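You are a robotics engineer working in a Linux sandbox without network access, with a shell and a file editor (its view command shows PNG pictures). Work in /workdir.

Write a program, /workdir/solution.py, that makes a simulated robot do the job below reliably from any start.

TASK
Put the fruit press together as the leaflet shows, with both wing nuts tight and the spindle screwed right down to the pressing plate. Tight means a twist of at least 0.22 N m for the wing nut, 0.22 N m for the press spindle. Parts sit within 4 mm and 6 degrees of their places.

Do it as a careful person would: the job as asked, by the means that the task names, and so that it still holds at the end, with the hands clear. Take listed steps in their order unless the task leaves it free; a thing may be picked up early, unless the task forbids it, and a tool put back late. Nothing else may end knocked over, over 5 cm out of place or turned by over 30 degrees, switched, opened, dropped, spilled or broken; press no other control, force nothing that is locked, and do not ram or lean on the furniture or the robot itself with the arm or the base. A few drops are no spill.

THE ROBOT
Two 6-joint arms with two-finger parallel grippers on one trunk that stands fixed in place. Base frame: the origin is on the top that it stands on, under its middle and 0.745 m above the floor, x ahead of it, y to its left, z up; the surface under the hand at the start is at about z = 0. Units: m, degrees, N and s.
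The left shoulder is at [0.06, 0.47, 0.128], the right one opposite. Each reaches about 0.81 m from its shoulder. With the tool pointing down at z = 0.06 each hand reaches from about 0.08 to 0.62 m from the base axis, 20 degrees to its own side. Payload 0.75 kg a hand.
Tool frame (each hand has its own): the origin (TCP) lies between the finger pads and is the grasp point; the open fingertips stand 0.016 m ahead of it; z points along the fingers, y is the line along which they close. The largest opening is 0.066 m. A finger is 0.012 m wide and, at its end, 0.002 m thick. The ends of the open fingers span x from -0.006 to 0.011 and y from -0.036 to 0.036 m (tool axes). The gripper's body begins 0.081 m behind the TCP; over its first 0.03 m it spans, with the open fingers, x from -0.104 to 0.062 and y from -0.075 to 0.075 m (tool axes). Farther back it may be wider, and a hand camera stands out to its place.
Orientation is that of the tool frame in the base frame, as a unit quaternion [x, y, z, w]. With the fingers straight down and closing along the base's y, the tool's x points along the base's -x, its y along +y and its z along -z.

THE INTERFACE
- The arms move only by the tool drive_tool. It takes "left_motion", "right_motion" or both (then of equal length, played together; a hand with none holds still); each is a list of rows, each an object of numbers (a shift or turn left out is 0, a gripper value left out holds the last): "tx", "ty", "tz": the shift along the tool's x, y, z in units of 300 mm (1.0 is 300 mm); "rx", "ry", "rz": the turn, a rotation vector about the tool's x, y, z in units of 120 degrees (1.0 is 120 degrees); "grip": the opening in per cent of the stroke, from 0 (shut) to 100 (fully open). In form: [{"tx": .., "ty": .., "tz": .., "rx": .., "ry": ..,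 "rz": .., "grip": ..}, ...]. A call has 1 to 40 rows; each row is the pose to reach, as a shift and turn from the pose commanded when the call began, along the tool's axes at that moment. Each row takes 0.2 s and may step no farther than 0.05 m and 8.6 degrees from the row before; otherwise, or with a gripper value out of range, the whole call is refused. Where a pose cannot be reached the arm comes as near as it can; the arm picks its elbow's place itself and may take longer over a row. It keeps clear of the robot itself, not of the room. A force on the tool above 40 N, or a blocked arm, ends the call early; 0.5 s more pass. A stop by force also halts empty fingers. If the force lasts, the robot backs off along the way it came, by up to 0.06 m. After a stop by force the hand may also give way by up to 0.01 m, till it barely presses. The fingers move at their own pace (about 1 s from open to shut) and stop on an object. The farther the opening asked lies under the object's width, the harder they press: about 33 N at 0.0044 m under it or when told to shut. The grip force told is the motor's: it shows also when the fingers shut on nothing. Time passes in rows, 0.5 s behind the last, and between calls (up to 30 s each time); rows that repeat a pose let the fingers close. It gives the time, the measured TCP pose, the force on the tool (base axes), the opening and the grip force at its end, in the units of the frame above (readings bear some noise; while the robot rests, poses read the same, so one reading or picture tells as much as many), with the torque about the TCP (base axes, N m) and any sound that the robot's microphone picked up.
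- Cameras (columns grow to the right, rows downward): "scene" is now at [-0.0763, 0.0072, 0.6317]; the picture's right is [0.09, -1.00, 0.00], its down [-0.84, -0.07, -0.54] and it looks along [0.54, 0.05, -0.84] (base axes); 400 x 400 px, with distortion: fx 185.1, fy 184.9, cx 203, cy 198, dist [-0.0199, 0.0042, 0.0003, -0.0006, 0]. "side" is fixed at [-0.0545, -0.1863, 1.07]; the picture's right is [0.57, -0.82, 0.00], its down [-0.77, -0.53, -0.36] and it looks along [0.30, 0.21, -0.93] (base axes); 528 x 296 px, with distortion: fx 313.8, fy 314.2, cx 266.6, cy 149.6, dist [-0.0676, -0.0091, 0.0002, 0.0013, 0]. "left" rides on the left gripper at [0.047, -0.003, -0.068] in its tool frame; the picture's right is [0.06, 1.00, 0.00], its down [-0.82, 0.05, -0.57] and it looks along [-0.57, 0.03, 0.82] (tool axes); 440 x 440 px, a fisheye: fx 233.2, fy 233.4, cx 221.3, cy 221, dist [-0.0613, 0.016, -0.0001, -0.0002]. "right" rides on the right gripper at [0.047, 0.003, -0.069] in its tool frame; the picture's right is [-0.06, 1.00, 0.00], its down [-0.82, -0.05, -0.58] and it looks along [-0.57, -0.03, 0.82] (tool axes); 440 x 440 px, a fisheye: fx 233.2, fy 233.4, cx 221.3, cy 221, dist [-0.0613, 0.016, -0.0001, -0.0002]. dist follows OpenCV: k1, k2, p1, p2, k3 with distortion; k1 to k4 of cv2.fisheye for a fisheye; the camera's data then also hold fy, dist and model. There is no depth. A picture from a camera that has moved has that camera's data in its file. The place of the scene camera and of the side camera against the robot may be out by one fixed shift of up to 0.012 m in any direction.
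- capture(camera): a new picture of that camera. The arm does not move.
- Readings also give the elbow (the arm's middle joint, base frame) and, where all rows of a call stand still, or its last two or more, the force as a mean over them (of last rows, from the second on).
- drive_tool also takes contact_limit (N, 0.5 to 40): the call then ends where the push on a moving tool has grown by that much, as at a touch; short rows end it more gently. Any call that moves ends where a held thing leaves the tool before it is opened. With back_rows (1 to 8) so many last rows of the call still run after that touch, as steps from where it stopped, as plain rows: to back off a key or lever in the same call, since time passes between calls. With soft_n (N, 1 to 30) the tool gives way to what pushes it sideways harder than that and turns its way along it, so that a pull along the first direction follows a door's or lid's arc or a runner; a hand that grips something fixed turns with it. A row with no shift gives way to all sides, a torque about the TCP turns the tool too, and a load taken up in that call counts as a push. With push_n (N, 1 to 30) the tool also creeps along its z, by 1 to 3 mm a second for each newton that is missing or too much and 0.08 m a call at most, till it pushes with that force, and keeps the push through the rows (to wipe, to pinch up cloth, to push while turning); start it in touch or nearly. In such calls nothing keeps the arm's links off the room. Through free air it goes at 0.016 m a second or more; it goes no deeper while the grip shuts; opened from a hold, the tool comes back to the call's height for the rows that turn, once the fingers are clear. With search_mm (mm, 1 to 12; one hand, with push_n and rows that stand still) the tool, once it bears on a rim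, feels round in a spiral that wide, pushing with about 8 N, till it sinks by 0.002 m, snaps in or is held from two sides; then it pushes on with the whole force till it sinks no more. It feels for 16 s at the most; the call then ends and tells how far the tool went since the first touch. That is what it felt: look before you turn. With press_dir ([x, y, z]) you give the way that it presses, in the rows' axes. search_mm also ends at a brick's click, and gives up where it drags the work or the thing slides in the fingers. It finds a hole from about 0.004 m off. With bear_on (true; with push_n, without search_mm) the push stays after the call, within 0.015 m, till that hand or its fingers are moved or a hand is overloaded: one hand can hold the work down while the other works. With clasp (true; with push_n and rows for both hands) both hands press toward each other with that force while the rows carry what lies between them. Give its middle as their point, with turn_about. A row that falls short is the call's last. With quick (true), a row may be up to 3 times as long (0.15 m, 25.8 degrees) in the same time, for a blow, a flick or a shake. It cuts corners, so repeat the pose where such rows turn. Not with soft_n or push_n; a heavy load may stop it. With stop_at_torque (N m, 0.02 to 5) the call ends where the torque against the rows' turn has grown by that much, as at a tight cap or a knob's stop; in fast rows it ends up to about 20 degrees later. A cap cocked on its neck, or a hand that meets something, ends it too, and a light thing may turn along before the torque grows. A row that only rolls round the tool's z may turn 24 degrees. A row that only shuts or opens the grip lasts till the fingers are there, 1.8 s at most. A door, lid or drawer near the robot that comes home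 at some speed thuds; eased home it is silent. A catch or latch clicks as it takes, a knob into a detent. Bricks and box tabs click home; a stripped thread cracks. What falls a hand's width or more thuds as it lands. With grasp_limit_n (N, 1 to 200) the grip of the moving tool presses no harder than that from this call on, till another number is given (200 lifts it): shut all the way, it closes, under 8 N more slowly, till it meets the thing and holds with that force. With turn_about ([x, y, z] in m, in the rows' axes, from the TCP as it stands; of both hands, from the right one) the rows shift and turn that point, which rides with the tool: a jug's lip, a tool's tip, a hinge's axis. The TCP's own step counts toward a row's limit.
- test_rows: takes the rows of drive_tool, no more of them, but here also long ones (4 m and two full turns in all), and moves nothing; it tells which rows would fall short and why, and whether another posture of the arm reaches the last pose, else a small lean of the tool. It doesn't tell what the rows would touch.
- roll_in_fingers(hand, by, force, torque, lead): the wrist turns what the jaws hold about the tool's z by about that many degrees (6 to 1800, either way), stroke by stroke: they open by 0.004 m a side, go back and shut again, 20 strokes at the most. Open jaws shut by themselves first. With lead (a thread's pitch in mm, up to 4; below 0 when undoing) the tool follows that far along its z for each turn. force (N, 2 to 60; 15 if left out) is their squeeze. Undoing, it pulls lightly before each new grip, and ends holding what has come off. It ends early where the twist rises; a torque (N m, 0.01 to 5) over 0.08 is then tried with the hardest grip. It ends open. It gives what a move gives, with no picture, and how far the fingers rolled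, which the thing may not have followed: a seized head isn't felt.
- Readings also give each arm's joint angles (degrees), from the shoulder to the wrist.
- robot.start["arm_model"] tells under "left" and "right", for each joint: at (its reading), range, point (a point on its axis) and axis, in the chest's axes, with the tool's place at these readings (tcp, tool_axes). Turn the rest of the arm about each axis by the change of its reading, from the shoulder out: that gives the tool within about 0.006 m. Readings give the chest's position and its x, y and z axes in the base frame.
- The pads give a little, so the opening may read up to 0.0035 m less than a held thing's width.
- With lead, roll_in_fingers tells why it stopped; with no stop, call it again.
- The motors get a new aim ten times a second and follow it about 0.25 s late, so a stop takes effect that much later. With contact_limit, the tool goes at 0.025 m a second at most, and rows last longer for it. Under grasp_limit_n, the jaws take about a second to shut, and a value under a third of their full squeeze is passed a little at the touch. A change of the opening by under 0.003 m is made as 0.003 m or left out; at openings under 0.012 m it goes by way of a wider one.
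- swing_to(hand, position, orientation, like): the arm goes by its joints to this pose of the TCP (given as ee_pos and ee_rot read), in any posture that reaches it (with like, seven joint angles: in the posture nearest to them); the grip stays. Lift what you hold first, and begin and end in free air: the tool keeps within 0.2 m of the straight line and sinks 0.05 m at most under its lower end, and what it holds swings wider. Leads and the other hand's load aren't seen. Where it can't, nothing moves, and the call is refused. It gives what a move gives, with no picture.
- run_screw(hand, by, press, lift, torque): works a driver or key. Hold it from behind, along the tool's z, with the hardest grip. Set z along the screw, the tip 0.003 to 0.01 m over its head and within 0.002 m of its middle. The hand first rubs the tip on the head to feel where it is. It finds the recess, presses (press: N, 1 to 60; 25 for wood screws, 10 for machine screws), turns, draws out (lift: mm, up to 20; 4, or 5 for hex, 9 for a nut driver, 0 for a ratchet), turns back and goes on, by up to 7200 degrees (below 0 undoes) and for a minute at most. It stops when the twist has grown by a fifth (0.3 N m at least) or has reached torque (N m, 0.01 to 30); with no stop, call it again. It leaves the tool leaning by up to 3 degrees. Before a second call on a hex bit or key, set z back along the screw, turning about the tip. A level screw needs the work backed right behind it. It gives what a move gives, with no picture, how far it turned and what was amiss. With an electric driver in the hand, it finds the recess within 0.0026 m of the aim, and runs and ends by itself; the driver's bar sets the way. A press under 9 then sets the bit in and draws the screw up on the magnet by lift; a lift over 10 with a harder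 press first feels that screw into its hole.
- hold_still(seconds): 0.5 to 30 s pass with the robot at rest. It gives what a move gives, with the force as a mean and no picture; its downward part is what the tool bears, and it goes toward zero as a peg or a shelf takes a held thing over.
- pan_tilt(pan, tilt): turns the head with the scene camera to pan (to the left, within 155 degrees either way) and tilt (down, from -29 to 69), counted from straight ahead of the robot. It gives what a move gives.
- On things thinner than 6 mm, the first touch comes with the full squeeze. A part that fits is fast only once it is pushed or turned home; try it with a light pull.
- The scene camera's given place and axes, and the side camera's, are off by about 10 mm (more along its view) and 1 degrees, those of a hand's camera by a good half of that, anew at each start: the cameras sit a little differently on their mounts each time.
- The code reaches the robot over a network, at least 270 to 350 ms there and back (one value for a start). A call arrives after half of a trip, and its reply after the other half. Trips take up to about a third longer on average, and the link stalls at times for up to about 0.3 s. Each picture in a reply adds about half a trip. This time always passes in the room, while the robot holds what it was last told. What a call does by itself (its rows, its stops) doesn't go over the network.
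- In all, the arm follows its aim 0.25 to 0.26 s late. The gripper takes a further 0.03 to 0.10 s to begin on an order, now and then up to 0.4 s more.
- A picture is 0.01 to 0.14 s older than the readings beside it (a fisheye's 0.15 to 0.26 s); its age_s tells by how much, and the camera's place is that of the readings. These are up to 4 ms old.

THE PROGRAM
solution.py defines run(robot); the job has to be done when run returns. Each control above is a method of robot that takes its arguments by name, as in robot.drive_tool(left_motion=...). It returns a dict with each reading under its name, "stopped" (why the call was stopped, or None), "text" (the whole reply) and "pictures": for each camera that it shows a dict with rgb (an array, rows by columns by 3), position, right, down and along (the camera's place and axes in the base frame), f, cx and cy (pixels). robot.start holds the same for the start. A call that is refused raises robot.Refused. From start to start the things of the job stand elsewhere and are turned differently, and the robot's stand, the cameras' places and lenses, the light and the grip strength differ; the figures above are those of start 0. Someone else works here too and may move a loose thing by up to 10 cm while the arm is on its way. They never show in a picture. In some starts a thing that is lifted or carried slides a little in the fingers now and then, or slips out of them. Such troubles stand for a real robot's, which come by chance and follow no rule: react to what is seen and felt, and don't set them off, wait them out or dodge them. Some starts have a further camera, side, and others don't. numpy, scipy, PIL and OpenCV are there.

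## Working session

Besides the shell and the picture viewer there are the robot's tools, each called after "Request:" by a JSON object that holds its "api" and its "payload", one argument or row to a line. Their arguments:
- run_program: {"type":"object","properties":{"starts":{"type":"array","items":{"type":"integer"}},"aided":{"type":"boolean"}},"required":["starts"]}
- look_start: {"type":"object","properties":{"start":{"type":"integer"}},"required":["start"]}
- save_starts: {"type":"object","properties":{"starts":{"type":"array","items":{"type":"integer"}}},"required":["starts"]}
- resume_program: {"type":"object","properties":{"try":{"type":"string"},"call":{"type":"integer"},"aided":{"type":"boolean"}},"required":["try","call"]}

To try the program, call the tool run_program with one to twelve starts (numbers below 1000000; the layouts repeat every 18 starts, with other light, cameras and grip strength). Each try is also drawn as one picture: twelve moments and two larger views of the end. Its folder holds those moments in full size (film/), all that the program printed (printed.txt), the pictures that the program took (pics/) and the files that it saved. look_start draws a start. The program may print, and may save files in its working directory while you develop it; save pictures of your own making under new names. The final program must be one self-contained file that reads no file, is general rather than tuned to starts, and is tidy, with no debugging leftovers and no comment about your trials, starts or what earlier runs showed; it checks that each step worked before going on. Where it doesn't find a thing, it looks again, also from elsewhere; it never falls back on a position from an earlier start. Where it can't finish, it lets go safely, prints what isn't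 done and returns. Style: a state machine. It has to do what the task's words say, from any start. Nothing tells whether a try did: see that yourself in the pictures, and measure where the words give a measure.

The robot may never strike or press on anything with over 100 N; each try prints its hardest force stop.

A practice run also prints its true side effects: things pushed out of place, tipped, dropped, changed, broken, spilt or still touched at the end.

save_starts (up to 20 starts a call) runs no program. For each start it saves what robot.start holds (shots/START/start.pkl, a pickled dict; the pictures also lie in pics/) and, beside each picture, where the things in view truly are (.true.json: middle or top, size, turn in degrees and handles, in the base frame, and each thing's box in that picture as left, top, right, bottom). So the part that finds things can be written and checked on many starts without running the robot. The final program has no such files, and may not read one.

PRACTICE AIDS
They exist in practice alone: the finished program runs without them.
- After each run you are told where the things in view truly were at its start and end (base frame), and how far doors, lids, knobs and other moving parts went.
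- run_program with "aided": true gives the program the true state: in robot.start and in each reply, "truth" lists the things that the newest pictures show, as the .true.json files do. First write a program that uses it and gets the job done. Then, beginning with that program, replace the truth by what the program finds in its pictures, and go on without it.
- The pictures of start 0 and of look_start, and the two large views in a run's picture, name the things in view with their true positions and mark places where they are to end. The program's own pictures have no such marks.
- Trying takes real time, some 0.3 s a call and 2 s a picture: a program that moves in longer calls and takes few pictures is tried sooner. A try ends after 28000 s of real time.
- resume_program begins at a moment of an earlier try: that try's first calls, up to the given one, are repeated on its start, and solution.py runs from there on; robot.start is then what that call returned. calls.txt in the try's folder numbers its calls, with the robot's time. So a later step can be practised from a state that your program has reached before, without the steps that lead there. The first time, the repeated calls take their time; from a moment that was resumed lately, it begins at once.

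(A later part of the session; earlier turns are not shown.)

```bash
cd /workdir; cat src/c_vision.py src/d_kin.py
```

```text
# -------------------------------------------------------------------- vision

# Colour directions that are higher on a finish than on the table, which is scaled to (1, 1, 1).
CUES = {'green': (-1, 1, 0), 'dish': (-1, 1, 0), 'brass': (0.5, 0.5, -1), 'red': (1, -1, 0)}
# Corners of the finger on the +y side at zero opening: near tip, far tip, ridge, pad root, near root.
FINGER = np.array([(9.2, 0.1, 16.4), (-0.7, -0.1, 15.2), (20.5, 28, -43), (-26.2, 6.9, -55), (19.3, 6.1, -40)]) * MM
EDGE_WORTH = 8  # the most that one straight edge counts, in points, so that short edges are not outvoted


def finger(side, opening):
    return (FINGER + [0, opening / 2, 0]) * [1, side, 1]


def sample(image, uv):
    uv = np.asarray(uv, np.float32)
    flat = uv.reshape(-1, 2)
    padded = np.resize(flat, (len(flat) // 1024 + 1, 1024, 2))
    values = cv2.remap(image, padded, None, cv2.INTER_LINEAR)
    return values.reshape((-1,) + image.shape[2:])[:len(flat)].reshape(uv.shape[:-1] + image.shape[2:])


def ramp(value, low, high):
    return np.clip((value - low) / (high - low), 0, 1)


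class View:
    """A picture with its camera's pose, its colours taken relative to the table's."""

    def __init__(self, picture, T=None):
        axes = np.c_[picture['right'], picture['down'], picture['along']]
        self.T = pose(Rotation.from_matrix(axes).as_matrix(), picture['position']) if T is None else T
        self.focal = np.array([picture['f'], picture.get('fy', picture['f'])])
        self.centre = np.array([picture['cx'], picture['cy']], float)
        self.k = np.array(picture.get('dist', np.zeros(5)), float)
        self.fisheye = picture.get('model') == 'fisheye'
        self.rgb = cv2.GaussianBlur(picture['rgb'].astype(np.float32), (0, 0), 0.6)
        v, u = np.indices(self.rgb.shape[:2])
        self.valid = np.float32(np.hypot(u - self.centre[0], v - self.centre[1]) < (230 if self.fisheye else 1e4))
        self.valid[[0, -1]] = self.valid[:, [0, -1]] = 0
        self.balance()

    def balance(self):
        grid = np.stack(np.meshgrid(np.arange(0.05, 0.56, 0.006), np.arange(-0.5, 0.5, 0.006), [0]), -1).reshape(-1, 3)
        uv = self.see(grid)
        weight = sample(self.valid, uv) / np.sum((grid - self.T[:3, 3]) ** 2, 1)
        logs = np.log(sample(self.rgb, uv) + 3)
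        tone = np.c_[logs[:, 0] - logs[:, 1], logs[:, 1] - logs[:, 2], logs[:, 1]]
        weight *= (tone[:, 0] > 0.05) & (tone[:, 1] > 0.14) & (tone[:, 2] > 3.4)
        order = np.argsort(tone, 0)
        middle = np.argmax(np.cumsum(weight[order], 0) >= weight.sum() / 2, 0)
        a, b, light = tone[order[middle, range(3)], range(3)] if weight.any() else (0.23, 0.32, 4.6)
        self.img = np.float32((self.rgb + 3) / np.exp([light + a, light, light - b]))
        logs = np.log(cv2.GaussianBlur(self.img, (0, 0), 0.6) + 0.02)
        self.red, self.yellow, self.light = logs[..., 0] - logs[..., 1], logs[..., 1] - logs[..., 2], logs[..., 1]

    def hide_fingers(self, mount, opening):
        t = np.linspace(0, 1, 12)[:, None]
        for side in (1, -1):
            near, far, ridge, root, _ = apply(inv(mount), finger(side, opening))
            top, inner = self.project(near + 0.85 * t * (ridge - near)), self.project(far + t * (root - far))
            outer = self.centre[0] + 400 * side
            outline = np.int32(np.r_[top[::-1], inner, [[inner[-1, 0], 500], [outer, 500], [outer, top[-1, 1] - 25]]])
            cv2.fillPoly(self.valid, [outline], 0)
            cv2.polylines(self.valid, [outline], True, 0, 3)
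        self.balance()

    def hide(self, P):
        """Leave out the part of the picture that these points span."""
        cv2.fillConvexPoly(self.valid, cv2.convexHull(np.int32(np.round(self.see(P)))), 0)

    def without(self, hulls):
        view = copy.copy(self)
        view.valid = self.valid.copy()
        for P in hulls:
            view.hide(P)
        return view

    def project(self, P):
        """Pixels of points in the camera's frame."""
        k = self.k
        if self.fisheye:
            r = np.hypot(P[..., 0], P[..., 1]) + 1e-12
            t = np.minimum(np.arctan2(r, P[..., 2]), 1.5)
            t = t * (1 + t ** 2 * (k[0] + t ** 2 * (k[1] + t ** 2 * (k[2] + t ** 2 * k[3]))))
            return P[..., :2] * (t / r)[..., None] * self.focal + self.centre
        x, y = (np.clip(P[..., i] / np.maximum(P[..., 2], 1e-6), -1.6, 1.6) for i in (0, 1))
        r2 = x * x + y * y
        g = 1 + r2 * (k[0] + r2 * (k[1] + r2 * k[4])) + 2 * k[2] * y + 2 * k[3] * x
        return np.stack([x * g + k[3] * r2, y * g + k[2] * r2], -1) * self.focal + self.centre

    def see(self, P):
        return self.project(apply(inv(self.T), P))

    def across(self, T, E):
        """Pixels and outward pixel normals of the edge points E at the pose T in the camera's frame."""
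        uv = self.project(apply(T, E['P']))
        along, out = (self.project(apply(T, E['P'] + 1e-5 * E[name])) - uv for name in ('D', 'out'))
        normal = along[:, ::-1] * [1, -1] / (norm(along, axis=1, keepdims=True) + 1e-12)
        return uv, normal * np.where(np.sum(normal * out, 1) < 0, -1, 1)[:, None]

    def steps(self, uv, normal, E, reach):
        """Offsets and strengths of the colour steps along each normal, and which points are in view."""
        s = np.arange(-reach - 1.25, reach + 1.3, 0.5)
        line = uv[:, None] + s[:, None] * normal[:, None]
        side = (normal[:, ::-1] * [1, -1])[:, None]
        colour = sum(sample(self.img, line + k * side) for k in (-1, 0, 1)) / 3
        valid = sample(self.valid, line) > 0.99
        valid = valid[:, :-3] & valid[:, 3:]
        drop = (colour[:, :-3] - colour[:, 3:])
        step = np.where(E['cue'].any(1)[:, None], np.einsum('nsc,nc->ns', drop, E['cue']), norm(drop, axis=2) / 1.73)
        a, b, c = step[:, :-2], step[:, 1:-1], step[:, 2:]
        peak = (b > a) & (b >= c) & (b > 0) & valid[:, :-2] & valid[:, 2:]
        offset = s[1:-4] + 0.75 + np.clip(0.25 * (a - c) / np.minimum(a - 2 * b + c, -1e-6), -0.5, 0.5)
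        contrast = (b / ((colour[:, 1:-4] + colour[:, 4:-1]).mean(2) / 2 + 0.22)) ** 2
        strength = np.where(peak, contrast / (contrast + 0.07 ** 2), 0)
        strength[E['pale']] *= ramp(colour[E['pale'], :-5, 0], 0.4, 0.65)
        best = np.argsort(-strength, 1)[:, :5]
        return np.take_along_axis(offset, best, 1), np.take_along_axis(strength, best, 1), valid[:, valid.shape[1] // 2]


def outline(shape, view, T, others=(), spacing=0.014):
    """The edge points of a shape at T in the camera's frame, each with its colour cue and weight."""
    E = shape.edges(inv(T)[:3, 3], spacing)
    for other, U in others:
        U = inv(U) @ view.T
        E = pick(E, other.depth(U[:3, 3], apply(U @ T, E['P'])) > 0.995)
    E['cue'], E['w'] = np.zeros((len(E['P']), 3)), np.where(E['rim'], 1.0, 0.5)
    for finish, cue in CUES.items():
        E['cue'][(E['finish'] == finish) & E['free']] = cue
    E['pale'] = (E['finish'] == 'pale') & E['rim']
    inside = (E['finish'] == 'dish') & ~E['free']
    top1, top2 = E['N1'][:, 2] > 0.9, E['N2'][:, 2] > 0.9
    E['cue'][inside], E['w'][inside] = Y, 0.5 * (top1 | top2)[inside]
    E['out'][inside] = np.where(top1[:, None], E['N2'], E['N1'])[inside]
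    E['w'] *= np.minimum(1, EDGE_WORTH / np.bincount(E['index'])[E['index']])
    return pick(E, E['w'] > 0)


def nearest_step(offset, strength, expected, width, floor):
    w = strength * np.exp(-0.5 * ((offset - expected[:, None]) / width) ** 2)
    total = w.sum(1)
    return (w * offset).sum(1) / (total + 1e-12), total / (total + floor)


def scout(J, offset, strength, weight, sigma):
    """The parameters that meet the most edges, sought by sampling over their whole spread."""
    rng, bins = np.random.default_rng(0), np.arange(-40, 40.1, 0.5)
    centres, spread = np.zeros((1, len(sigma))), 1.3 * np.asarray(sigma, float)
    for width, kept in ((1.8, 60), (1.3, 15), (0.9, 1)):
        table = (strength[..., None] * np.exp(-0.5 * ((offset[..., None] - bins) / width) ** 2)).max(1) * weight[:, None]
        x = np.r_[centres, np.repeat(centres, 1800 // len(centres), 0) + spread * rng.normal(size=(1800, len(sigma)))]
        met = table[np.arange(len(J)), np.clip(np.int32(2 * x @ J.T + 80.5), 0, 160)].sum(1) / weight.sum()
        centres, spread = x[np.argsort(0.004 * np.sum((x / sigma) ** 2, 1) - met)[:kept]], spread * 0.35
    return centres[0]


def adjust(terms, sigma, reaches, wide=False):
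    """Find the parameters x (zero mean, spread sigma) that lay model edges on the pictures' edges.

    A term is (view, pose in the camera's frame as a function of x, edges as a function of that pose).
    Returns x and, for each term, the share of its edges that is met and their number."""
    x = np.zeros(len(sigma))
    prior = np.diag(np.asarray(sigma, float) ** -2)
    for reach in reaches:
        rows, start = [], x
        for k, (view, where, edges) in enumerate(terms):
            T = where(x)
            E = edges(T)
            uv, normal = view.across(T, E)
            moved = [where(x + 1e-3 * e) for e in np.eye(len(x))]
            J = np.stack([np.sum((view.project(apply(U, E['P'])) - uv) * normal, 1) / 1e-3 for U in moved], 1)
            rows.append((J, *view.steps(uv, normal, E, reach), E['w'], np.full(len(uv), k)))
        J, offset, strength, seen, weight, term = map(np.concatenate, zip(*rows))
        if not seen.any():
            return x, np.zeros(len(terms)), np.zeros(len(terms))
        if wide:
            x, wide = scout(J, offset, strength, weight * seen, sigma), False
            continue
        for width in (0.4 * reach,) * 4 + (0.28 * reach,) * 4:
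            expected = J @ (x - start)
            found, trust = nearest_step(offset, strength, expected, width, 0.08)
            Jw = J.T * trust * weight / (1 + 0.4 * reach) ** 2
            x = x + np.linalg.solve(Jw @ J + prior, Jw @ (found - expected) - prior @ x)
    met = nearest_step(offset, strength, J @ (x - start), 0.8, 0.3)[1]
    count = np.bincount(term, weight * seen, len(terms))
    return x, np.bincount(term, weight * met * seen, len(terms)) / np.maximum(count, 1), count


def fit(view, shape, T, sigma, reaches=(16, 3, 2), others=(), pivot=None, spacing=0.014):
    """Refine a shape's pose; sigma is its spread in mm and degrees, in the frame `pivot`.

    Returns the pose, the share of its edge points that the picture meets, and their number."""
    pivot = shift(T[:3, 3]) if pivot is None else pivot
    moved = lambda x: pivot @ nudge(x) @ inv(pivot) @ T
    term = view, lambda x: inv(view.T) @ moved(x), lambda U: outline(shape, view, U, others, spacing)
    x, score, count = adjust([term], sigma, reaches, reaches[0] > 10)
    return moved(x), score[0], count[0]


def fit_mount(picture, mount, opening):
    """The hand camera's pose in the tool's frame, from the open fingers' edges."""
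    rows = []
    for side in (1, -1):
        corner = finger(side, opening)
        for a, b, span, n, out, cue, w in ((0, 2, (0.03, 0.85), 40, (1, 0.3, 0.5), -1, 1), (0, 1, (0.15, 0.85), 10, (0, -1, 1), -1, 1.5),
                                           (1, 3, (0.03, 0.9), 50, (-0.3, -1, 0), -1, 1), (0, 4, (0.1, 0.9), 30, (1, -1, 0), 0, 0.5)):
            line = corner[b] - corner[a]
            rows += [(corner[a] + t * line, unit(line), np.multiply(out, [1, side, 1]), [cue / 3] * 3, w, False) for t in np.linspace(*span, n)]
    E = dict(zip(('P', 'D', 'out', 'cue', 'w', 'pale'), map(np.array, zip(*rows))))
    term = View(picture), lambda x: inv(mount @ nudge(x)), lambda T: E
    x, score, _ = adjust([term], [5, 5, 5, 0.5, 0.5, 0.5], (36, 22, 12, 6, 3, 2))
    return mount @ nudge(x), score[0]


def colour_map(view, colour):
    """How well each pixel matches a colour, from 0 to 1."""
    red, yellow, light = view.red, view.yellow, view.light
    if colour == 'green':
        return ramp(-red, 0.15, 0.3) * ramp(yellow - red, -0.05, 0.05)
    if colour == 'wood':
        return ramp(red, 0.02, 0.08) * ramp(-light, 0.1, 0.3) * ramp(-red, -0.32, -0.22)
    if colour == 'pale':
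        return ramp(light, -0.1, 0.2) * ramp(yellow, -0.06, 0.0)
    if colour == 'steel':
        return ramp(-red - yellow, 0.05, 0.18) * ramp(red, -0.35, -0.25) * ramp(light, -0.6, -0.3)
    if colour == 'brass':
        return ramp(yellow, 0.08, 0.3) * ramp(red, -0.05, 0.03) * ramp(light, -1.1, -0.7)
    if colour == 'clay':
        return ramp(red, 0.12, 0.22)
    return ramp(red, 0.15, 0.45)


def search(view, kind, centre, span, step, yaws=(0,), count=1, apart=0.03, keep=None):
    """The best places for a kind of thing around a centre: a list of (score, pose on the table)."""
    pad = int(max(norm(probe[3], axis=1).max() for probe in PROBES[kind]) * MM / step) + 2
    xs, ys = (c + step * np.arange(-int(s / step) - pad, int(s / step) + pad + 1) for c, s in zip(centre, span))
    grid = np.stack(np.meshgrid(xs, ys, [0.0], indexing='ij'), -1)[:, :, 0]
    layers = [(sample((2 * colour_map(view, colour) - 1) * view.valid, view.see(grid + z * MM * Z)), weight / len(points), np.array(points) * MM)
              for colour, weight, z, points in PROBES[kind]]
    grid = grid[pad:-pad, pad:-pad]
    scores = np.zeros((len(yaws),) + grid.shape[:2], np.float32)
    for score, yaw in zip(scores, yaws):
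        for layer, weight, points in layers:
            for i, j in np.int32(np.round(points @ turn(Z, yaw)[:2, :2].T / step)) + pad:
                score += weight * layer[i:i + grid.shape[0], j:j + grid.shape[1]]
    best, found = scores.max(0) / sum(abs(probe[1]) for probe in PROBES[kind]), []
    if keep is not None:
        best[~keep(grid)] = -1
    for _ in range(count):
        i, j = np.unravel_index(best.argmax(), best.shape)
        found.append((float(best[i, j]), placed(*grid[i, j, :2], yaws[scores[:, i, j].argmax()])))
        best[norm(grid - grid[i, j], axis=2) < apart] = -1
    return found


def match(view, shape, poses, reach=0.015):
    """Of these poses, each free to slide a little on the table, the one whose silhouette covers the shape's colours best."""
    solids = [(finish, grid.reshape(-1, 3) * MM) for finish, grid in shape.solids if finish != 'hole']
    middle = apply(poses[0], np.concatenate([P for _, P in solids]).mean(0))
    pixels = (view.see(middle + MM * np.array([X, Y])) - view.see(middle)).T / MM
    outlines = [[view.see(apply(T, P)) for _, P in solids] for T in poses]
    spread, slide = np.concatenate(sum(outlines, [])), int(min(reach * norm(pixels, 2), 40)) + 1
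    corner = np.floor(spread.min(0)) - 4
    size = np.int32(np.minimum(spread.max(0) - corner + 5, 400))
    window = np.stack(np.meshgrid(*(c - slide + np.arange(n + 2 * slide) for c, n in zip(corner, size))), -1)
    maps = {finish: sample((2 * colour_map(view, finish) - 1) * view.valid, window) for finish, _ in solids}
    best = -1, None
    for T, outline in zip(poses, outlines):
        masks = {finish: np.zeros(size[::-1], np.float32) for finish in maps}
        for (finish, _), uv in zip(solids, outline):
            for other, mask in masks.items():
                cv2.fillConvexPoly(mask, cv2.convexHull(np.int32(8 * (uv - corner))), float(other == finish), shift=3)
        templates = {finish: 2 * mask - cv2.dilate(mask, np.ones((5, 5))) for finish, mask in masks.items()}
        scores = sum(cv2.matchTemplate(maps[finish], template, cv2.TM_CCORR) for finish, template in templates.items())
        _, score, _, at = cv2.minMaxLoc(scores / (sum(abs(template).sum() for template in templates.values()) + 1))
        if score > best[0]:
            best = score, shift([*np.linalg.solve(pixels, np.array(at) - slide), 0]) @ T
    return best

# ---------------------------------------------------------------------- arms

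UPPER_ARM, UPPER_ARM_SET, FOREARM, HAND = 0.30587, 11.23, 0.300, 0.1997
TOOL_AXES = np.array([[0, 0, 1.0], [0, 1, 0], [-1, 0, 0]])
LIMITS = np.array([[-150, -95, 14, -88, 12, -174], [150, 67, 170, 88, 123, 174]], float)
MOUNTS = {'left': shift([0.0467, -0.0029, -0.0671]) @ turn([-28.06, -26.44, 83.61]),
          'right': shift([0.0470, 0.0028, -0.0690]) @ turn([-26.89, -28.52, 90.23])}


class Setback(Exception):
    """A step did not work out and has to be tried anew."""


def easy(q):
    """Whether each row of joint angles is a posture that the arm takes with ease."""
    return np.all((q > LIMITS[0]) & (q < LIMITS[1]), -1)


def spin(axis, deg):
    c, s = np.cos(np.radians(deg)), np.sin(np.radians(deg))
    i, j = (axis + 1) % 3, (axis + 2) % 3
    R = np.zeros(np.shape(deg) + (3, 3))
    R[..., axis, axis], R[..., i, i], R[..., j, j], R[..., j, i], R[..., i, j] = 1, c, c, s, -s
    return R


class Chain:
    """The kinematics of one arm; the left one mirrors the right."""

    def __init__(self, hand):
        self.sign = -1 if hand == 'left' else 1
        self.shoulder = np.array([0.06, -0.47 * self.sign, 0.128])

    def links(self, q):
        """Elbow, wrist and tool pose for one or many rows of joint angles."""
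        q = np.moveaxis(np.asarray(q, float), -1, 0)
        R = spin(2, self.sign * q[0])
        elbow = self.shoulder + UPPER_ARM * (R @ spin(1, q[1] + UPPER_ARM_SET))[..., 2]
        R = R @ spin(1, q[1] + q[2] - 90)
        wrist = elbow + FOREARM * R[..., 0]
        R = R @ spin(0, self.sign * q[3]) @ spin(1, q[4]) @ spin(0, self.sign * q[5])
        T = np.zeros(q.shape[1:] + (4, 4))
        T[..., :3, :3], T[..., :3, 3], T[..., 3, 3] = R @ TOOL_AXES, wrist + HAND * R[..., 0], 1
        return elbow, wrist, T

    def tool(self, q):
        return self.links(q)[2]

    def joints(self, T):
        """Joint angles for one or many tool poses; not numbers beyond the arm's length."""
        atan = lambda y, x: np.degrees(np.arctan2(y, x))
        acos = lambda c: np.degrees(np.arccos(np.where(abs(c) <= 1 + 1e-9, np.clip(c, -1, 1), np.nan)))
        x, y, z = np.moveaxis(T[..., :3, 3] - HAND * T[..., :3, 2] - self.shoulder, -1, 0)
        d = np.sqrt(x * x + y * y + z * z)
        bend = acos((d * d - UPPER_ARM ** 2 - FOREARM ** 2) / (2 * UPPER_ARM * FOREARM))
        lean = acos(z / d) - acos((UPPER_ARM ** 2 + d * d - FOREARM ** 2) / (2 * UPPER_ARM * d))
        W = spin(1, 90 - lean - bend) @ spin(2, -atan(y, x)) @ T[..., :3, :3] @ TOOL_AXES.T
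        flip = np.where(W[..., 2, 0] > 0, -1, 1)
        roll, twist = atan(flip * W[..., 1, 0], -flip * W[..., 2, 0]), atan(flip * W[..., 0, 1], flip * W[..., 0, 2])
        q = np.stack([atan(y, x), lean - UPPER_ARM_SET, bend + UPPER_ARM_SET, roll, flip * acos(W[..., 0, 0]), twist], -1)
        return q * [self.sign, 1, 1, self.sign, 1, self.sign]

    def slack(self, q):
        """How far each joint sags under the arm's weight, and half the dead band that its friction gives it."""
        elbow, wrist, T = self.links(q + 1e-3 * np.eye(7, 6))
        heights = np.array([elbow[:, 2], wrist[:, 2], T[:, 2, 3] - wrist[:, 2]])
        upper, fore, hand = np.degrees(heights[:, :6] - heights[:, 6:]) / 1e-3
        sag = [0, 0.73, 0, 0, 0, 0] * upper + [0, 2.17, 1.75, 0, 0, 0] * fore + [0, 0.96, 0, 3.25, 1.92, 0] * hand
        return sag, [0.33, 0.13, 0.43, 0.08, 0.09, 0.29] + [0, 1.11, 0, 0, 0, 0] * abs(fore) + [0, 0, 0, 0.8, 0.8, 0] * abs(hand)

    def jacobian(self, q, point=(0, 0, 0)):
        """Metres of a tool point and degrees of turn, in base axes, for each degree of each joint."""
        T = self.tool(q)
        moved = self.tool(q + 1e-3 * np.eye(6))
        return np.array([np.r_[apply(U, point) - apply(T, point), rotvec(U @ inv(T))] for U in moved]).T / 1e-3


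def read_pose(reply, hand):
    return pose(Rotation.from_quat(reply[hand + '_ee_rot']).as_matrix(), reply[hand + '_ee_pos'])


def read_joints(reply, hand, chain):
    """The motors' angles, made finer by the pose that is read beside them."""
    q = np.delete(np.array(reply[hand + '_joint angles'], float), 2)
    T = read_pose(reply, hand)
    miss = np.r_[T[:3, 3] - chain.tool(q)[:3, 3], rotvec(T @ inv(chain.tool(q)))]
    weight = np.array([1 / 6e-5] * 3 + [1 / 0.04] * 3)
    J = chain.jacobian(q) * weight[:, None]
    return q + np.linalg.solve(J.T @ J + np.eye(6) / 0.03 ** 2, J.T @ (miss * weight))
```

```bash
cd /workdir; cat src/e_arm.py src/f_world.py src/g_survey.py
```

```text
OPEN = 0.066


class Arm:
    """One arm in true joint angles: the motors' readings plus calibrated offsets."""

    def __init__(self, robot, hand):
        self.robot, self.hand, self.chain = robot, hand, Chain(hand)
        self.offset, self.bias = np.zeros(6), np.zeros(6)
        self.mount = self.finger_view = MOUNTS[hand]
        self.held = self.grasp = self.width = None
        self.note(robot.start)
        self.anchor()

    def note(self, reply):
        self.reply, self.read = reply, read_joints(reply, self.hand, self.chain)
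        self.opening = reply[self.hand + '_opening']

    def anchor(self):
        """Order the arm to stay where it is by an absolute pose: rows count from the commanded one, which is never read."""
        self.command, self.ordered = read_pose(self.reply, self.hand), self.read
        angles = self.read + self.bias + self.chain.slack(self.q)[0]
        T = self.chain.tool(angles)
        with suppress(self.robot.Refused):
            self.note(self.robot.swing_to(hand=self.hand, position=T[:3, 3].tolist(), like=np.insert(self.read, 2, 0).tolist(),
                                          orientation=Rotation.from_matrix(T[:3, :3]).as_quat().tolist()))
            self.command, self.ordered = T, angles

    @property
    def q(self):
        return self.read + self.offset

    @property
    def T(self):
        return self.chain.tool(self.q)

    @property
    def twist(self):
        """The torque with which the tool turns something clockwise, seen from above."""
        return self.reply[self.hand + '_ft_torque'][2]

    def send(self, angles, grip=None, **options):
        """Order rows of motor angles. Returns why the robot stopped, or None."""
        for first in range(0, len(angles), 40):
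            poses, rows, turned = self.chain.tool(angles[first:first + 40]), [], np.zeros(3)
            for T in poses:
                step = inv(self.command) @ T
                short = rotvec(step)
                turned = min(short, short * (1 - 360 / (norm(short) + 1e-9)), key=lambda v: norm(v - turned))
                rows.append(dict(zip(('tx', 'ty', 'tz', 'rx', 'ry', 'rz'), map(float, np.r_[step[:3, 3] / 0.3, turned / 120]))))
                if grip is not None:
                    rows[-1]['grip'] = float(np.clip(100 * grip / OPEN, 0, 100))
            self.note(self.robot.drive_tool(**{self.hand + '_motion': rows}, **options))
            stopped = self.reply['stopped']
            if stopped:
                log('STOP', stopped, self.T[:3, 3] / MM, self.opening, self.twist)  # dev
                self.anchor()
                log('  anchored', self.T[:3, 3] / MM, self.twist, self.reply['stopped'])  # dev
                return stopped
            self.command = poses[-1]
        self.ordered = angles[-1]
        return None

    def spaced(self, angles):
        """The rows with more put between wherever one would step too far."""
        rows, last = [], self.ordered
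        for q in angles:
            distance, turned = gap(self.chain.tool(last), self.chain.tool(q))
            count = int(max(distance / 0.044, turned / 8.0)) + 1
            rows += [last + (q - last) * (k + 1) / count for k in range(count)]
            last = q
        return np.array(rows)

    def follow(self, path, grip=None, free=True, **options):
        """Go through rows of true joint angles, leading each joint by its sag and its dead band.

        A free move that ends where it should also teaches what is left of each joint's error."""
        if not np.isfinite(path).all():
            raise Setback('out of reach')
        before, last, way, rows = self.read, self.q, np.zeros(6), []
        for q in path:
            moved = abs(q - last) > 0.012
            way, last = np.where(moved, np.sign(q - last), way), np.where(moved, q, last)
            sag, play = self.chain.slack(q)
            rows.append(q - self.offset + self.bias + sag + way * play)
            rows[-1][2] = max(rows[-1][2], UPPER_ARM_SET + 1.5)
        stopped = self.send(self.spaced(rows), grip, **options)
        if stopped and 'stop_at_torque' not in options:
            raise Setback('the %s arm was stopped' % self.hand)
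        if free and not stopped and gap(self.T, self.chain.tool(path[-1]))[0] < 0.009:
            lead = self.ordered - self.read - sag
            slid = (way != 0) & (abs(self.read - before) > 0.04)
            shown = np.where(slid, lead - way * play, np.clip(self.bias, lead - play, lead + play))
            self.bias = np.clip(self.bias + np.where(slid, 0.5, 0.7) * (shown - self.bias), -0.7, 0.7)
            REC.append((self.hand, before, np.array(rows), self.read, way, self.reply[self.hand + '_wrist_force'], self.reply[self.hand + '_ft_torque'], self.held and self.held.kind))  # dev
        return stopped

    def through(self, goals, step=0.035, **options):
        """Move in joint space through the goals, easing out at the last."""
        points = np.array([self.q] + list(goals))
        dense = np.concatenate([np.linspace(a, b, 12, endpoint=False) for a, b in zip(points, points[1:])] + [points[-1:]])
        poses = self.chain.tool(dense)
        effort = [max(d / step, a / 7.2) for d, a in map(gap, poses, poses[1:])]
        clock = np.r_[0, np.cumsum(np.maximum(effort, abs(np.diff(dense, axis=0)).max(1) / 12) + 1e-9)]
        marks = np.r_[np.arange(clock[-1] - 0.6, 0, -1)[::-1], max(clock[-1] - 0.15, 0.85 * clock[-1]), clock[-1]]
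        self.follow(np.array([np.interp(marks, clock, joint) for joint in dense.T]).T, **options)

    def straight(self, *goals, spacing=0.01):
        """Joint angles along straight lines from the tool's pose through the goals."""
        poses = [self.T]
        for start, goal in zip([self.T, *goals], goals):
            distance, turned = gap(start, goal)
            count = int(max(distance / spacing, turned / 4)) + 1
            poses += [blend(start, goal, (k + 1) / count) for k in range(count)]
        path = self.chain.joints(np.array(poses))
        if not np.all(abs(np.diff(path, axis=0)) < 90):
            raise Setback('out of reach')
        return path[1:]

    def line(self, *goals, step=0.015, **options):
        self.through(self.straight(*goals), step, **options)

    def miss(self, T, point=(0, 0, 0)):
        return apply(T, point) - apply(self.T, point)

    def settle(self, T, point=(0, 0, 0), within=0.8 * MM, tries=3):
        """Work the tool to a nearby pose until a point of it is there."""
        for _ in range(tries):
            log('   settle', self.miss(T, point) / MM)  # dev
            if norm(self.miss(T, point)) > 0.009:
                raise Setback('something is in the way')
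            if norm(self.miss(T, point) * [1, 1, 0.4]) < within and gap(self.T, T)[1] < 0.7:
                break
            self.line(T, step=0.01)

    def press(self, T, shake=0.0):
        """Aim at a pose that something may be in the way of, circling round it by `shake` at the end."""
        ring = np.r_[circle(shake / 2, 6), circle(shake, 8), [[0, 0]]] if shake else []
        self.follow(self.straight(T, *(shift([x, y, 0]) @ T for x, y in ring), spacing=0.004), free=False)

    def swivel(self, T, axis, degrees, sink=0.0, step=7.2, **options):
        """From the pose T, turn clockwise round the plumb line through a point, sinking by `sink` on the way."""
        shares = np.linspace(0, 1, int(abs(degrees) / step) + 2)[1:]
        return self.follow(self.chain.joints(np.array([up(-sink * s) @ about(axis, turn(Z, -degrees * s)) @ T for s in shares])), **options)

    def orbit(self, T, point, **options):
        """Turn the tool to the pose T round a point of its own."""
        goal = self.chain.joints(T)
        if not np.isfinite(goal).all():
            raise Setback('out of reach')
        poses = self.chain.tool(np.linspace(self.q, goal, int(abs(goal - self.q).max() / 10) + 2))
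        points = poses[:, :3, :3] @ point + poses[:, :3, 3]
        poses[:, :3, 3] += np.linspace(points[0], points[-1], len(poses)) - points
        angles = self.chain.joints(poses[1:])
        self.through(angles[np.isfinite(angles).all(1)], **options)

    def relax(self):
        self.follow([self.q], free=False)

    def grip(self, opening):
        self.send(np.array([self.ordered]), opening)

    def look(self):
        picture = self.robot.capture(camera=self.hand)['pictures'][self.hand]
        view = View(picture, self.T @ self.mount)
        view.hide_fingers(self.finger_view, self.opening)
        view.dev = keep_shot(self, picture)  # dev
        return view


# --------------------------------------------------------------------- world

# Room that things take: (middle, half sizes, corner radius round z), in millimetres.
BULK = {
    'base': [((0, 0, 21), (0, 0, 22), 90), ((-100, 0, 14), (10, 7, 14), 0), ((0, 0, 12), (14, 119, 12), 0)] +
            [((0, y, top / 2), (0, 0, top / 2), r) for y in (POST, -POST) for top, r in ((POST_TOP, 7.5), (STUD_TOP, 4))],
    'rack': [((0, 0, 6), (125, 30, 6), 0), ((0, 0, 14), (118, 11, 14), 0)],
    'stave': [((0, 0, 47.5), (12, 5.5, 47.5), 0)],
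    'hoop': [((x, y, 7), (0, 0, 7), 9) for x, y in circle(63, 28)],
    'plate': [((0, 0, 7), (0, 0, 7), 51), ((0, 0, 56), (0, 0, 56.5), 14)],
    'beam': [((0, 0, 6), (119, 15, 6), 0)],
    'nut': [((0, 0, 6), (0, 0, 6), 9), ((0, 0, 13), (21, 2, 10), 0)],
    'spindle': [((0, 0, 33), (0, 0, 33), 6), ((0, 0, 76), (32, 7.5, 7.5), 0), ((0, 0, 76), (0, 0, 10), 11)],
    'block': [((0, 0, 17), (30, 30, 18), 0)],
    'pot': [((0, 0, 55), (0, 0, 55), 58)],
    'leaflet': [((20, 0, 150), (25, 235, 155), 0)],
    'mast': [((0, 0, 300), (0, 0, 300), 25), ((0, 0, 20), (0, 0, 20), 50)],
    'shoulder': [((0, 0, 80), (0, 0, 80), 60), ((0, 0, 12), (0, 0, 12), 105)],
}
# Balls that cover the gripper: centre and radius in the tool's frame, and the way that each goes as the fingers open.
FINGER_BALLS = [(1, 1.5, 14.5, 2), (7.5, 1.5, 14.5, 2), (0, 3, 6, 3.5), (8, 3.5, 6, 3.5), (-2, 5, -4, 5), (8, 6, -4, 5), (-4, 7, -16, 7),
                (8, 10, -16, 7), (-8, 9, -30, 8), (10, 15, -30, 8), (-13, 12, -46, 11), (10, 20, -44, 11), (-12, 20, -66, 16), (8, 24, -64, 16)]
BODY_BALLS = [(-3, y, -102, 23) for y in (-54, -27, 0, 27, 54)] + [(-82, 0, -106, 27), (-50, 0, -120, 25), (48, 0, -76, 14), (44, 0, -100, 18),
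                                                                    (0, 0, -135, 38), (0, 0, -170, 38), (0, 0, -200, 42)]
GRIPPER = np.array([(x, side * y, z, r, side) for side in (1, -1) for x, y, z, r in FINGER_BALLS] +
                   [(*ball, 0) for ball in BODY_BALLS]) * [MM, MM, MM, MM, 0.5]


class Thing:
    """Something on the table. `seen` tells whether its pose stands on a close look, `sure` whether a second one agreed."""

    def __init__(self, kind, T):
        self.kind, self.T, self.shape = kind, T, SHAPES.get(kind)
        self.seen = self.sure = False
        self.holder, self.riders = None, []
        self.hulls = []
        for middle, half, radius in BULK[kind]:
            around = (rect(2 * half[0], 2 * half[1])[:, None] + circle(radius)).reshape(-1, 2)
            self.hulls.append((loft([(around, -half[2]), (around, half[2])]).reshape(-1, 3) + middle) * MM)
        self.corners = np.concatenate(self.hulls)

    @property
    def middle(self):
        return apply(self.T, (self.corners.min(0) + self.corners.max(0)) / 2)

    def attach(self, holder):
        if self.holder:
            self.holder.riders.remove(self)
        self.holder = holder
        if holder:
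            holder.riders.append(self)

    def family(self):
        """The thing and all that stands on it."""
        return [self] + [thing for rider in self.riders for thing in rider.family()]

    def move(self, T):
        motion = T @ inv(self.T)
        for thing in self.family():
            thing.T = motion @ thing.T

    def laden(self):
        return Shape([(finish, apply(inv(self.T) @ thing.T, grid * MM) / MM) for thing in self.family() for finish, grid in thing.shape.solids])

    def skin(self):
        """Points on the thing's edges, in its own frame."""
        lines = self.shape.lines
        P = np.concatenate([lines['A'] + t * (lines['B'] - lines['A']) for t in np.linspace(0, 1, 13)])
        return P[np.unique(np.round(P / 0.012), axis=0, return_index=True)[1]]

    def distance(self, P):
        local, best = apply(inv(self.T), P) / MM, np.inf
        for middle, half, radius in BULK[self.kind]:
            d = abs(local - middle) - half
            side = np.hypot(np.maximum(d[..., 0], 0), np.maximum(d[..., 1], 0)) + np.minimum(d[..., :2].max(-1), 0) - radius
            best = np.minimum(best, np.hypot(np.maximum(side, 0), np.maximum(d[..., 2], 0)) + np.minimum(np.maximum(side, d[..., 2]), 0))
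        return best * MM


class World:
    """The things on the table, and ways round them."""

    def __init__(self, arms):
        self.things = [Thing('mast', np.eye(4))] + [Thing('shoulder', placed(*arm.chain.shoulder[:2])) for arm in arms]

    def add(self, kind, T):
        self.things.append(Thing(kind, T))
        return self.things[-1]

    def all(self, kind):
        return [thing for thing in self.things if thing.kind == kind]

    def distance(self, P, cap, skip=(), radius=0.0):
        """How far each ball is from the nearest thing, up to a cap."""
        shape, radius = P.shape[:-1], np.broadcast_to(radius, P.shape[:-1]).ravel()
        P, least = P.reshape(-1, 3), np.full(len(radius), cap)
        for thing in self.things:
            if thing not in skip:
                corners, near = apply(thing.T, thing.corners), np.arange(len(P))
                for k in (1, 2, 0):
                    near = near[abs(P[near, k] - (corners[:, k].min() + corners[:, k].max()) / 2) < np.ptp(corners[:, k]) / 2 + radius[near] + cap]
                if len(near):
                    least[near] = np.minimum(least[near], thing.distance(P[near]) - radius[near])
        return least.reshape(shape)

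    def clearance(self, arm, angles, opening, cap, skip=(), load=np.zeros((0, 3))):
        """The least distance from the arm and its load to anything, for each row of joint angles.

        Fingertips may work close to the table, so their height counts fourfold."""
        elbow, wrist, T = arm.chain.links(angles)
        balls = np.r_[GRIPPER, np.c_[load, np.zeros((len(load), 2))]]
        local = balls[:, :3] + np.multiply.outer(opening, balls[:, 4:] * Y)
        share = np.linspace(0.1, 0.9, 9)[:, None]
        forearm = wrist[..., None, :] + share * (elbow - wrist)[..., None, :]
        P = np.concatenate([local @ np.swapaxes(T[..., :3, :3], -1, -2) + T[..., None, :3, 3], forearm], -2)
        radius = np.r_[balls[:, 3], [0.038] * len(share)]
        height = (P[..., 2] - radius) * np.where((radius > 0) & (radius < 6 * MM), 4, 1)
        return np.minimum(height, self.distance(P, cap, [arm.held, *skip], radius)).min(-1)

    def route(self, arm, goal, opening, margin=0.025):
        """Joint-space waypoints to the goal that keep clear of things."""
        start, rng = arm.q, np.random.default_rng(0)
        load = apply(inv(arm.grasp), arm.held.skin()) if arm.held else np.zeros((0, 3))
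        raised = lambda share, lift: start + share * (goal - start) - [0, lift, 0, 0, 0, 0]
        options = [[]] + [[raised(share, lift) for share in shares]
                          for lift in (5, 10, 16, 24, 34) for shares in ((0.5,), (0.1,), (0.9,), (0.25, 0.75), (0, 1))]
        options += [[raised(share, 18) + rng.normal(0, [4, 10, 10, 5, 8, 10]) for share in (0, 1)] for _ in range(80)]
        best = np.inf, None
        for vias in options:
            points = np.array([start] + [np.clip(via, *LIMITS) for via in vias] + [goal])
            path = np.concatenate([np.linspace(a, b, int(abs((b - a) * [1, 1, 1, 0.5, 0.5, 0.3]).max() / 1.5) + 2) for a, b in zip(points, points[1:])])
            room = self.clearance(arm, path, opening, margin, load=load)
            way = np.r_[0, np.cumsum(norm(np.diff(arm.chain.tool(path)[:, :3, 3], axis=0), axis=1))]
            wanted = np.minimum(margin, np.minimum(room[0] + 0.25 * way, room[-1] + 0.25 * (way[-1] - way))) - 2 * MM
            best = min(best, ((wanted - room).max(), points[1:]), key=lambda pair: pair[0])
            if best[0] <= 0:
                break
        best[0] > 0 and log('   route', len(best[1]), 'short %.1f' % (best[0] / MM))  # dev
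        if best[0] > 0.5 * margin:
            raise Setback('no clear way')
        return best[1]


# -------------------------------------------------------------------- survey

# Kinds in the order in which they are sought: how many, the yaws to try, and the least score that counts.
SOUGHT = {'base': (1, range(-45, 46, 3), 0.55), 'rack': (2, range(0, 180, 3), 0.4), 'hoop': (1, [0], 0.6), 'beam': (1, range(0, 180, 3), 0.6),
          'plate': (1, [0], 0.45), 'pot': (6, [0], 0.45), 'leaflet': (1, range(-30, 31, 3), 0.45), 'block': (1, range(0, 90, 10), 0.6),
          'spindle': (1, range(0, 360, 10), 0.45), 'nut': (2, [0], 0.6)}


def survey(view):
    """Everything that one picture of the whole table shows: a list of (kind, pose on the table, score)."""
    found = []
    for kind, (count, yaws, least) in SOUGHT.items():
        span = (0.48, 0.7) if kind in ('pot', 'leaflet') else (0.32, 0.6)
        for _ in range(count):
            score, T = search(view, kind, (0.28, 0), span, 0.004, yaws)[0]
            if score < least:
                break
            found.append((kind, T @ turn(Y, 30 * (kind == 'leaflet')), score))
            for corners in Thing(kind, T).hulls if kind not in ('spindle', 'leaflet') else ():
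                view.hide(apply(T, corners))
            if kind == 'rack':
                view.hide(apply(T, loft([(rect(226, 12), 12), (rect(226, 12), 107)]).reshape(-1, 3) * MM))
    return found


def gauge(view, base):
    """The base's pose as a camera sees it that may be well off its believed place, and how well it matches."""
    fits = []
    for rise in (0, -0.016, 0.016):
        raised = copy.copy(view)
        raised.T = up(rise) @ view.T
        T = up(-rise) @ search(raised, 'base', base.T[:2, 3], (0.06, 0.06), 0.002, [heading(base.T[:3, 0])])[0][1]
        fits += [fit(view, base.shape, T @ turn(Z, yaw), (8, 8, 8, 2, 2, 4), (16, 6, 4, 3, 2), pivot=T @ up(0.04)) for yaw in (0, -7, 7)]
    return max(fits, key=lambda found: found[1])[:2]


def calibrate(sightings, base):
    """Find both arms' joint offsets and camera mounts from (arm, motor angles, base in the camera's frame).

    Returns the base's pose and the share of the sightings that agree with it."""
    arms = list(dict.fromkeys(arm for arm, _, _ in sightings))
    sigma = np.r_[30, 30, 10, np.tile([1, 1, 1, 2, 2, 2, 0.3, 0.8, 0.8, 0.2, 0.2, 0.2], len(arms))]
    moved = lambda x: base @ placed(x[0] * MM, x[1] * MM, x[2])

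    def errors(x):
        rows = []
        for arm, read, seen in sightings:
            own = x[3:].reshape(-1, 12)[arms.index(arm)]
            E = inv(moved(x) @ up(0.04)) @ arm.chain.tool(read + own[:6]) @ arm.finger_view @ nudge(own[6:]) @ seen @ up(0.04)
            rows.append(np.r_[E[:3, 3] / MM, rotvec(E)] / [0.4, 0.4, 0.6, 0.3, 0.3, 0.3])
        return np.array(rows)

    x = np.zeros(len(sigma))
    for scale in (1000, 30, 10, 5, 4, 4):
        E = errors(x)
        weight = np.repeat(1 / (1 + (norm(E, axis=1) / scale) ** 2), 6)
        J = np.stack([(errors(x + 1e-3 * e) - E).ravel() / 1e-3 for e in np.eye(len(x))], 1)
        x = x - np.linalg.solve(J.T * weight @ J + np.diag(sigma ** -2), J.T @ (weight * E.ravel()) + x / sigma ** 2)
    for arm, own in zip(arms, x[3:].reshape(-1, 12)):
        arm.offset, arm.mount = own[:6], arm.finger_view @ nudge(own[6:])
    log('calibration', x, norm(errors(x), axis=1))  # dev
    return moved(x), np.mean(norm(errors(x), axis=1) < 6)
```

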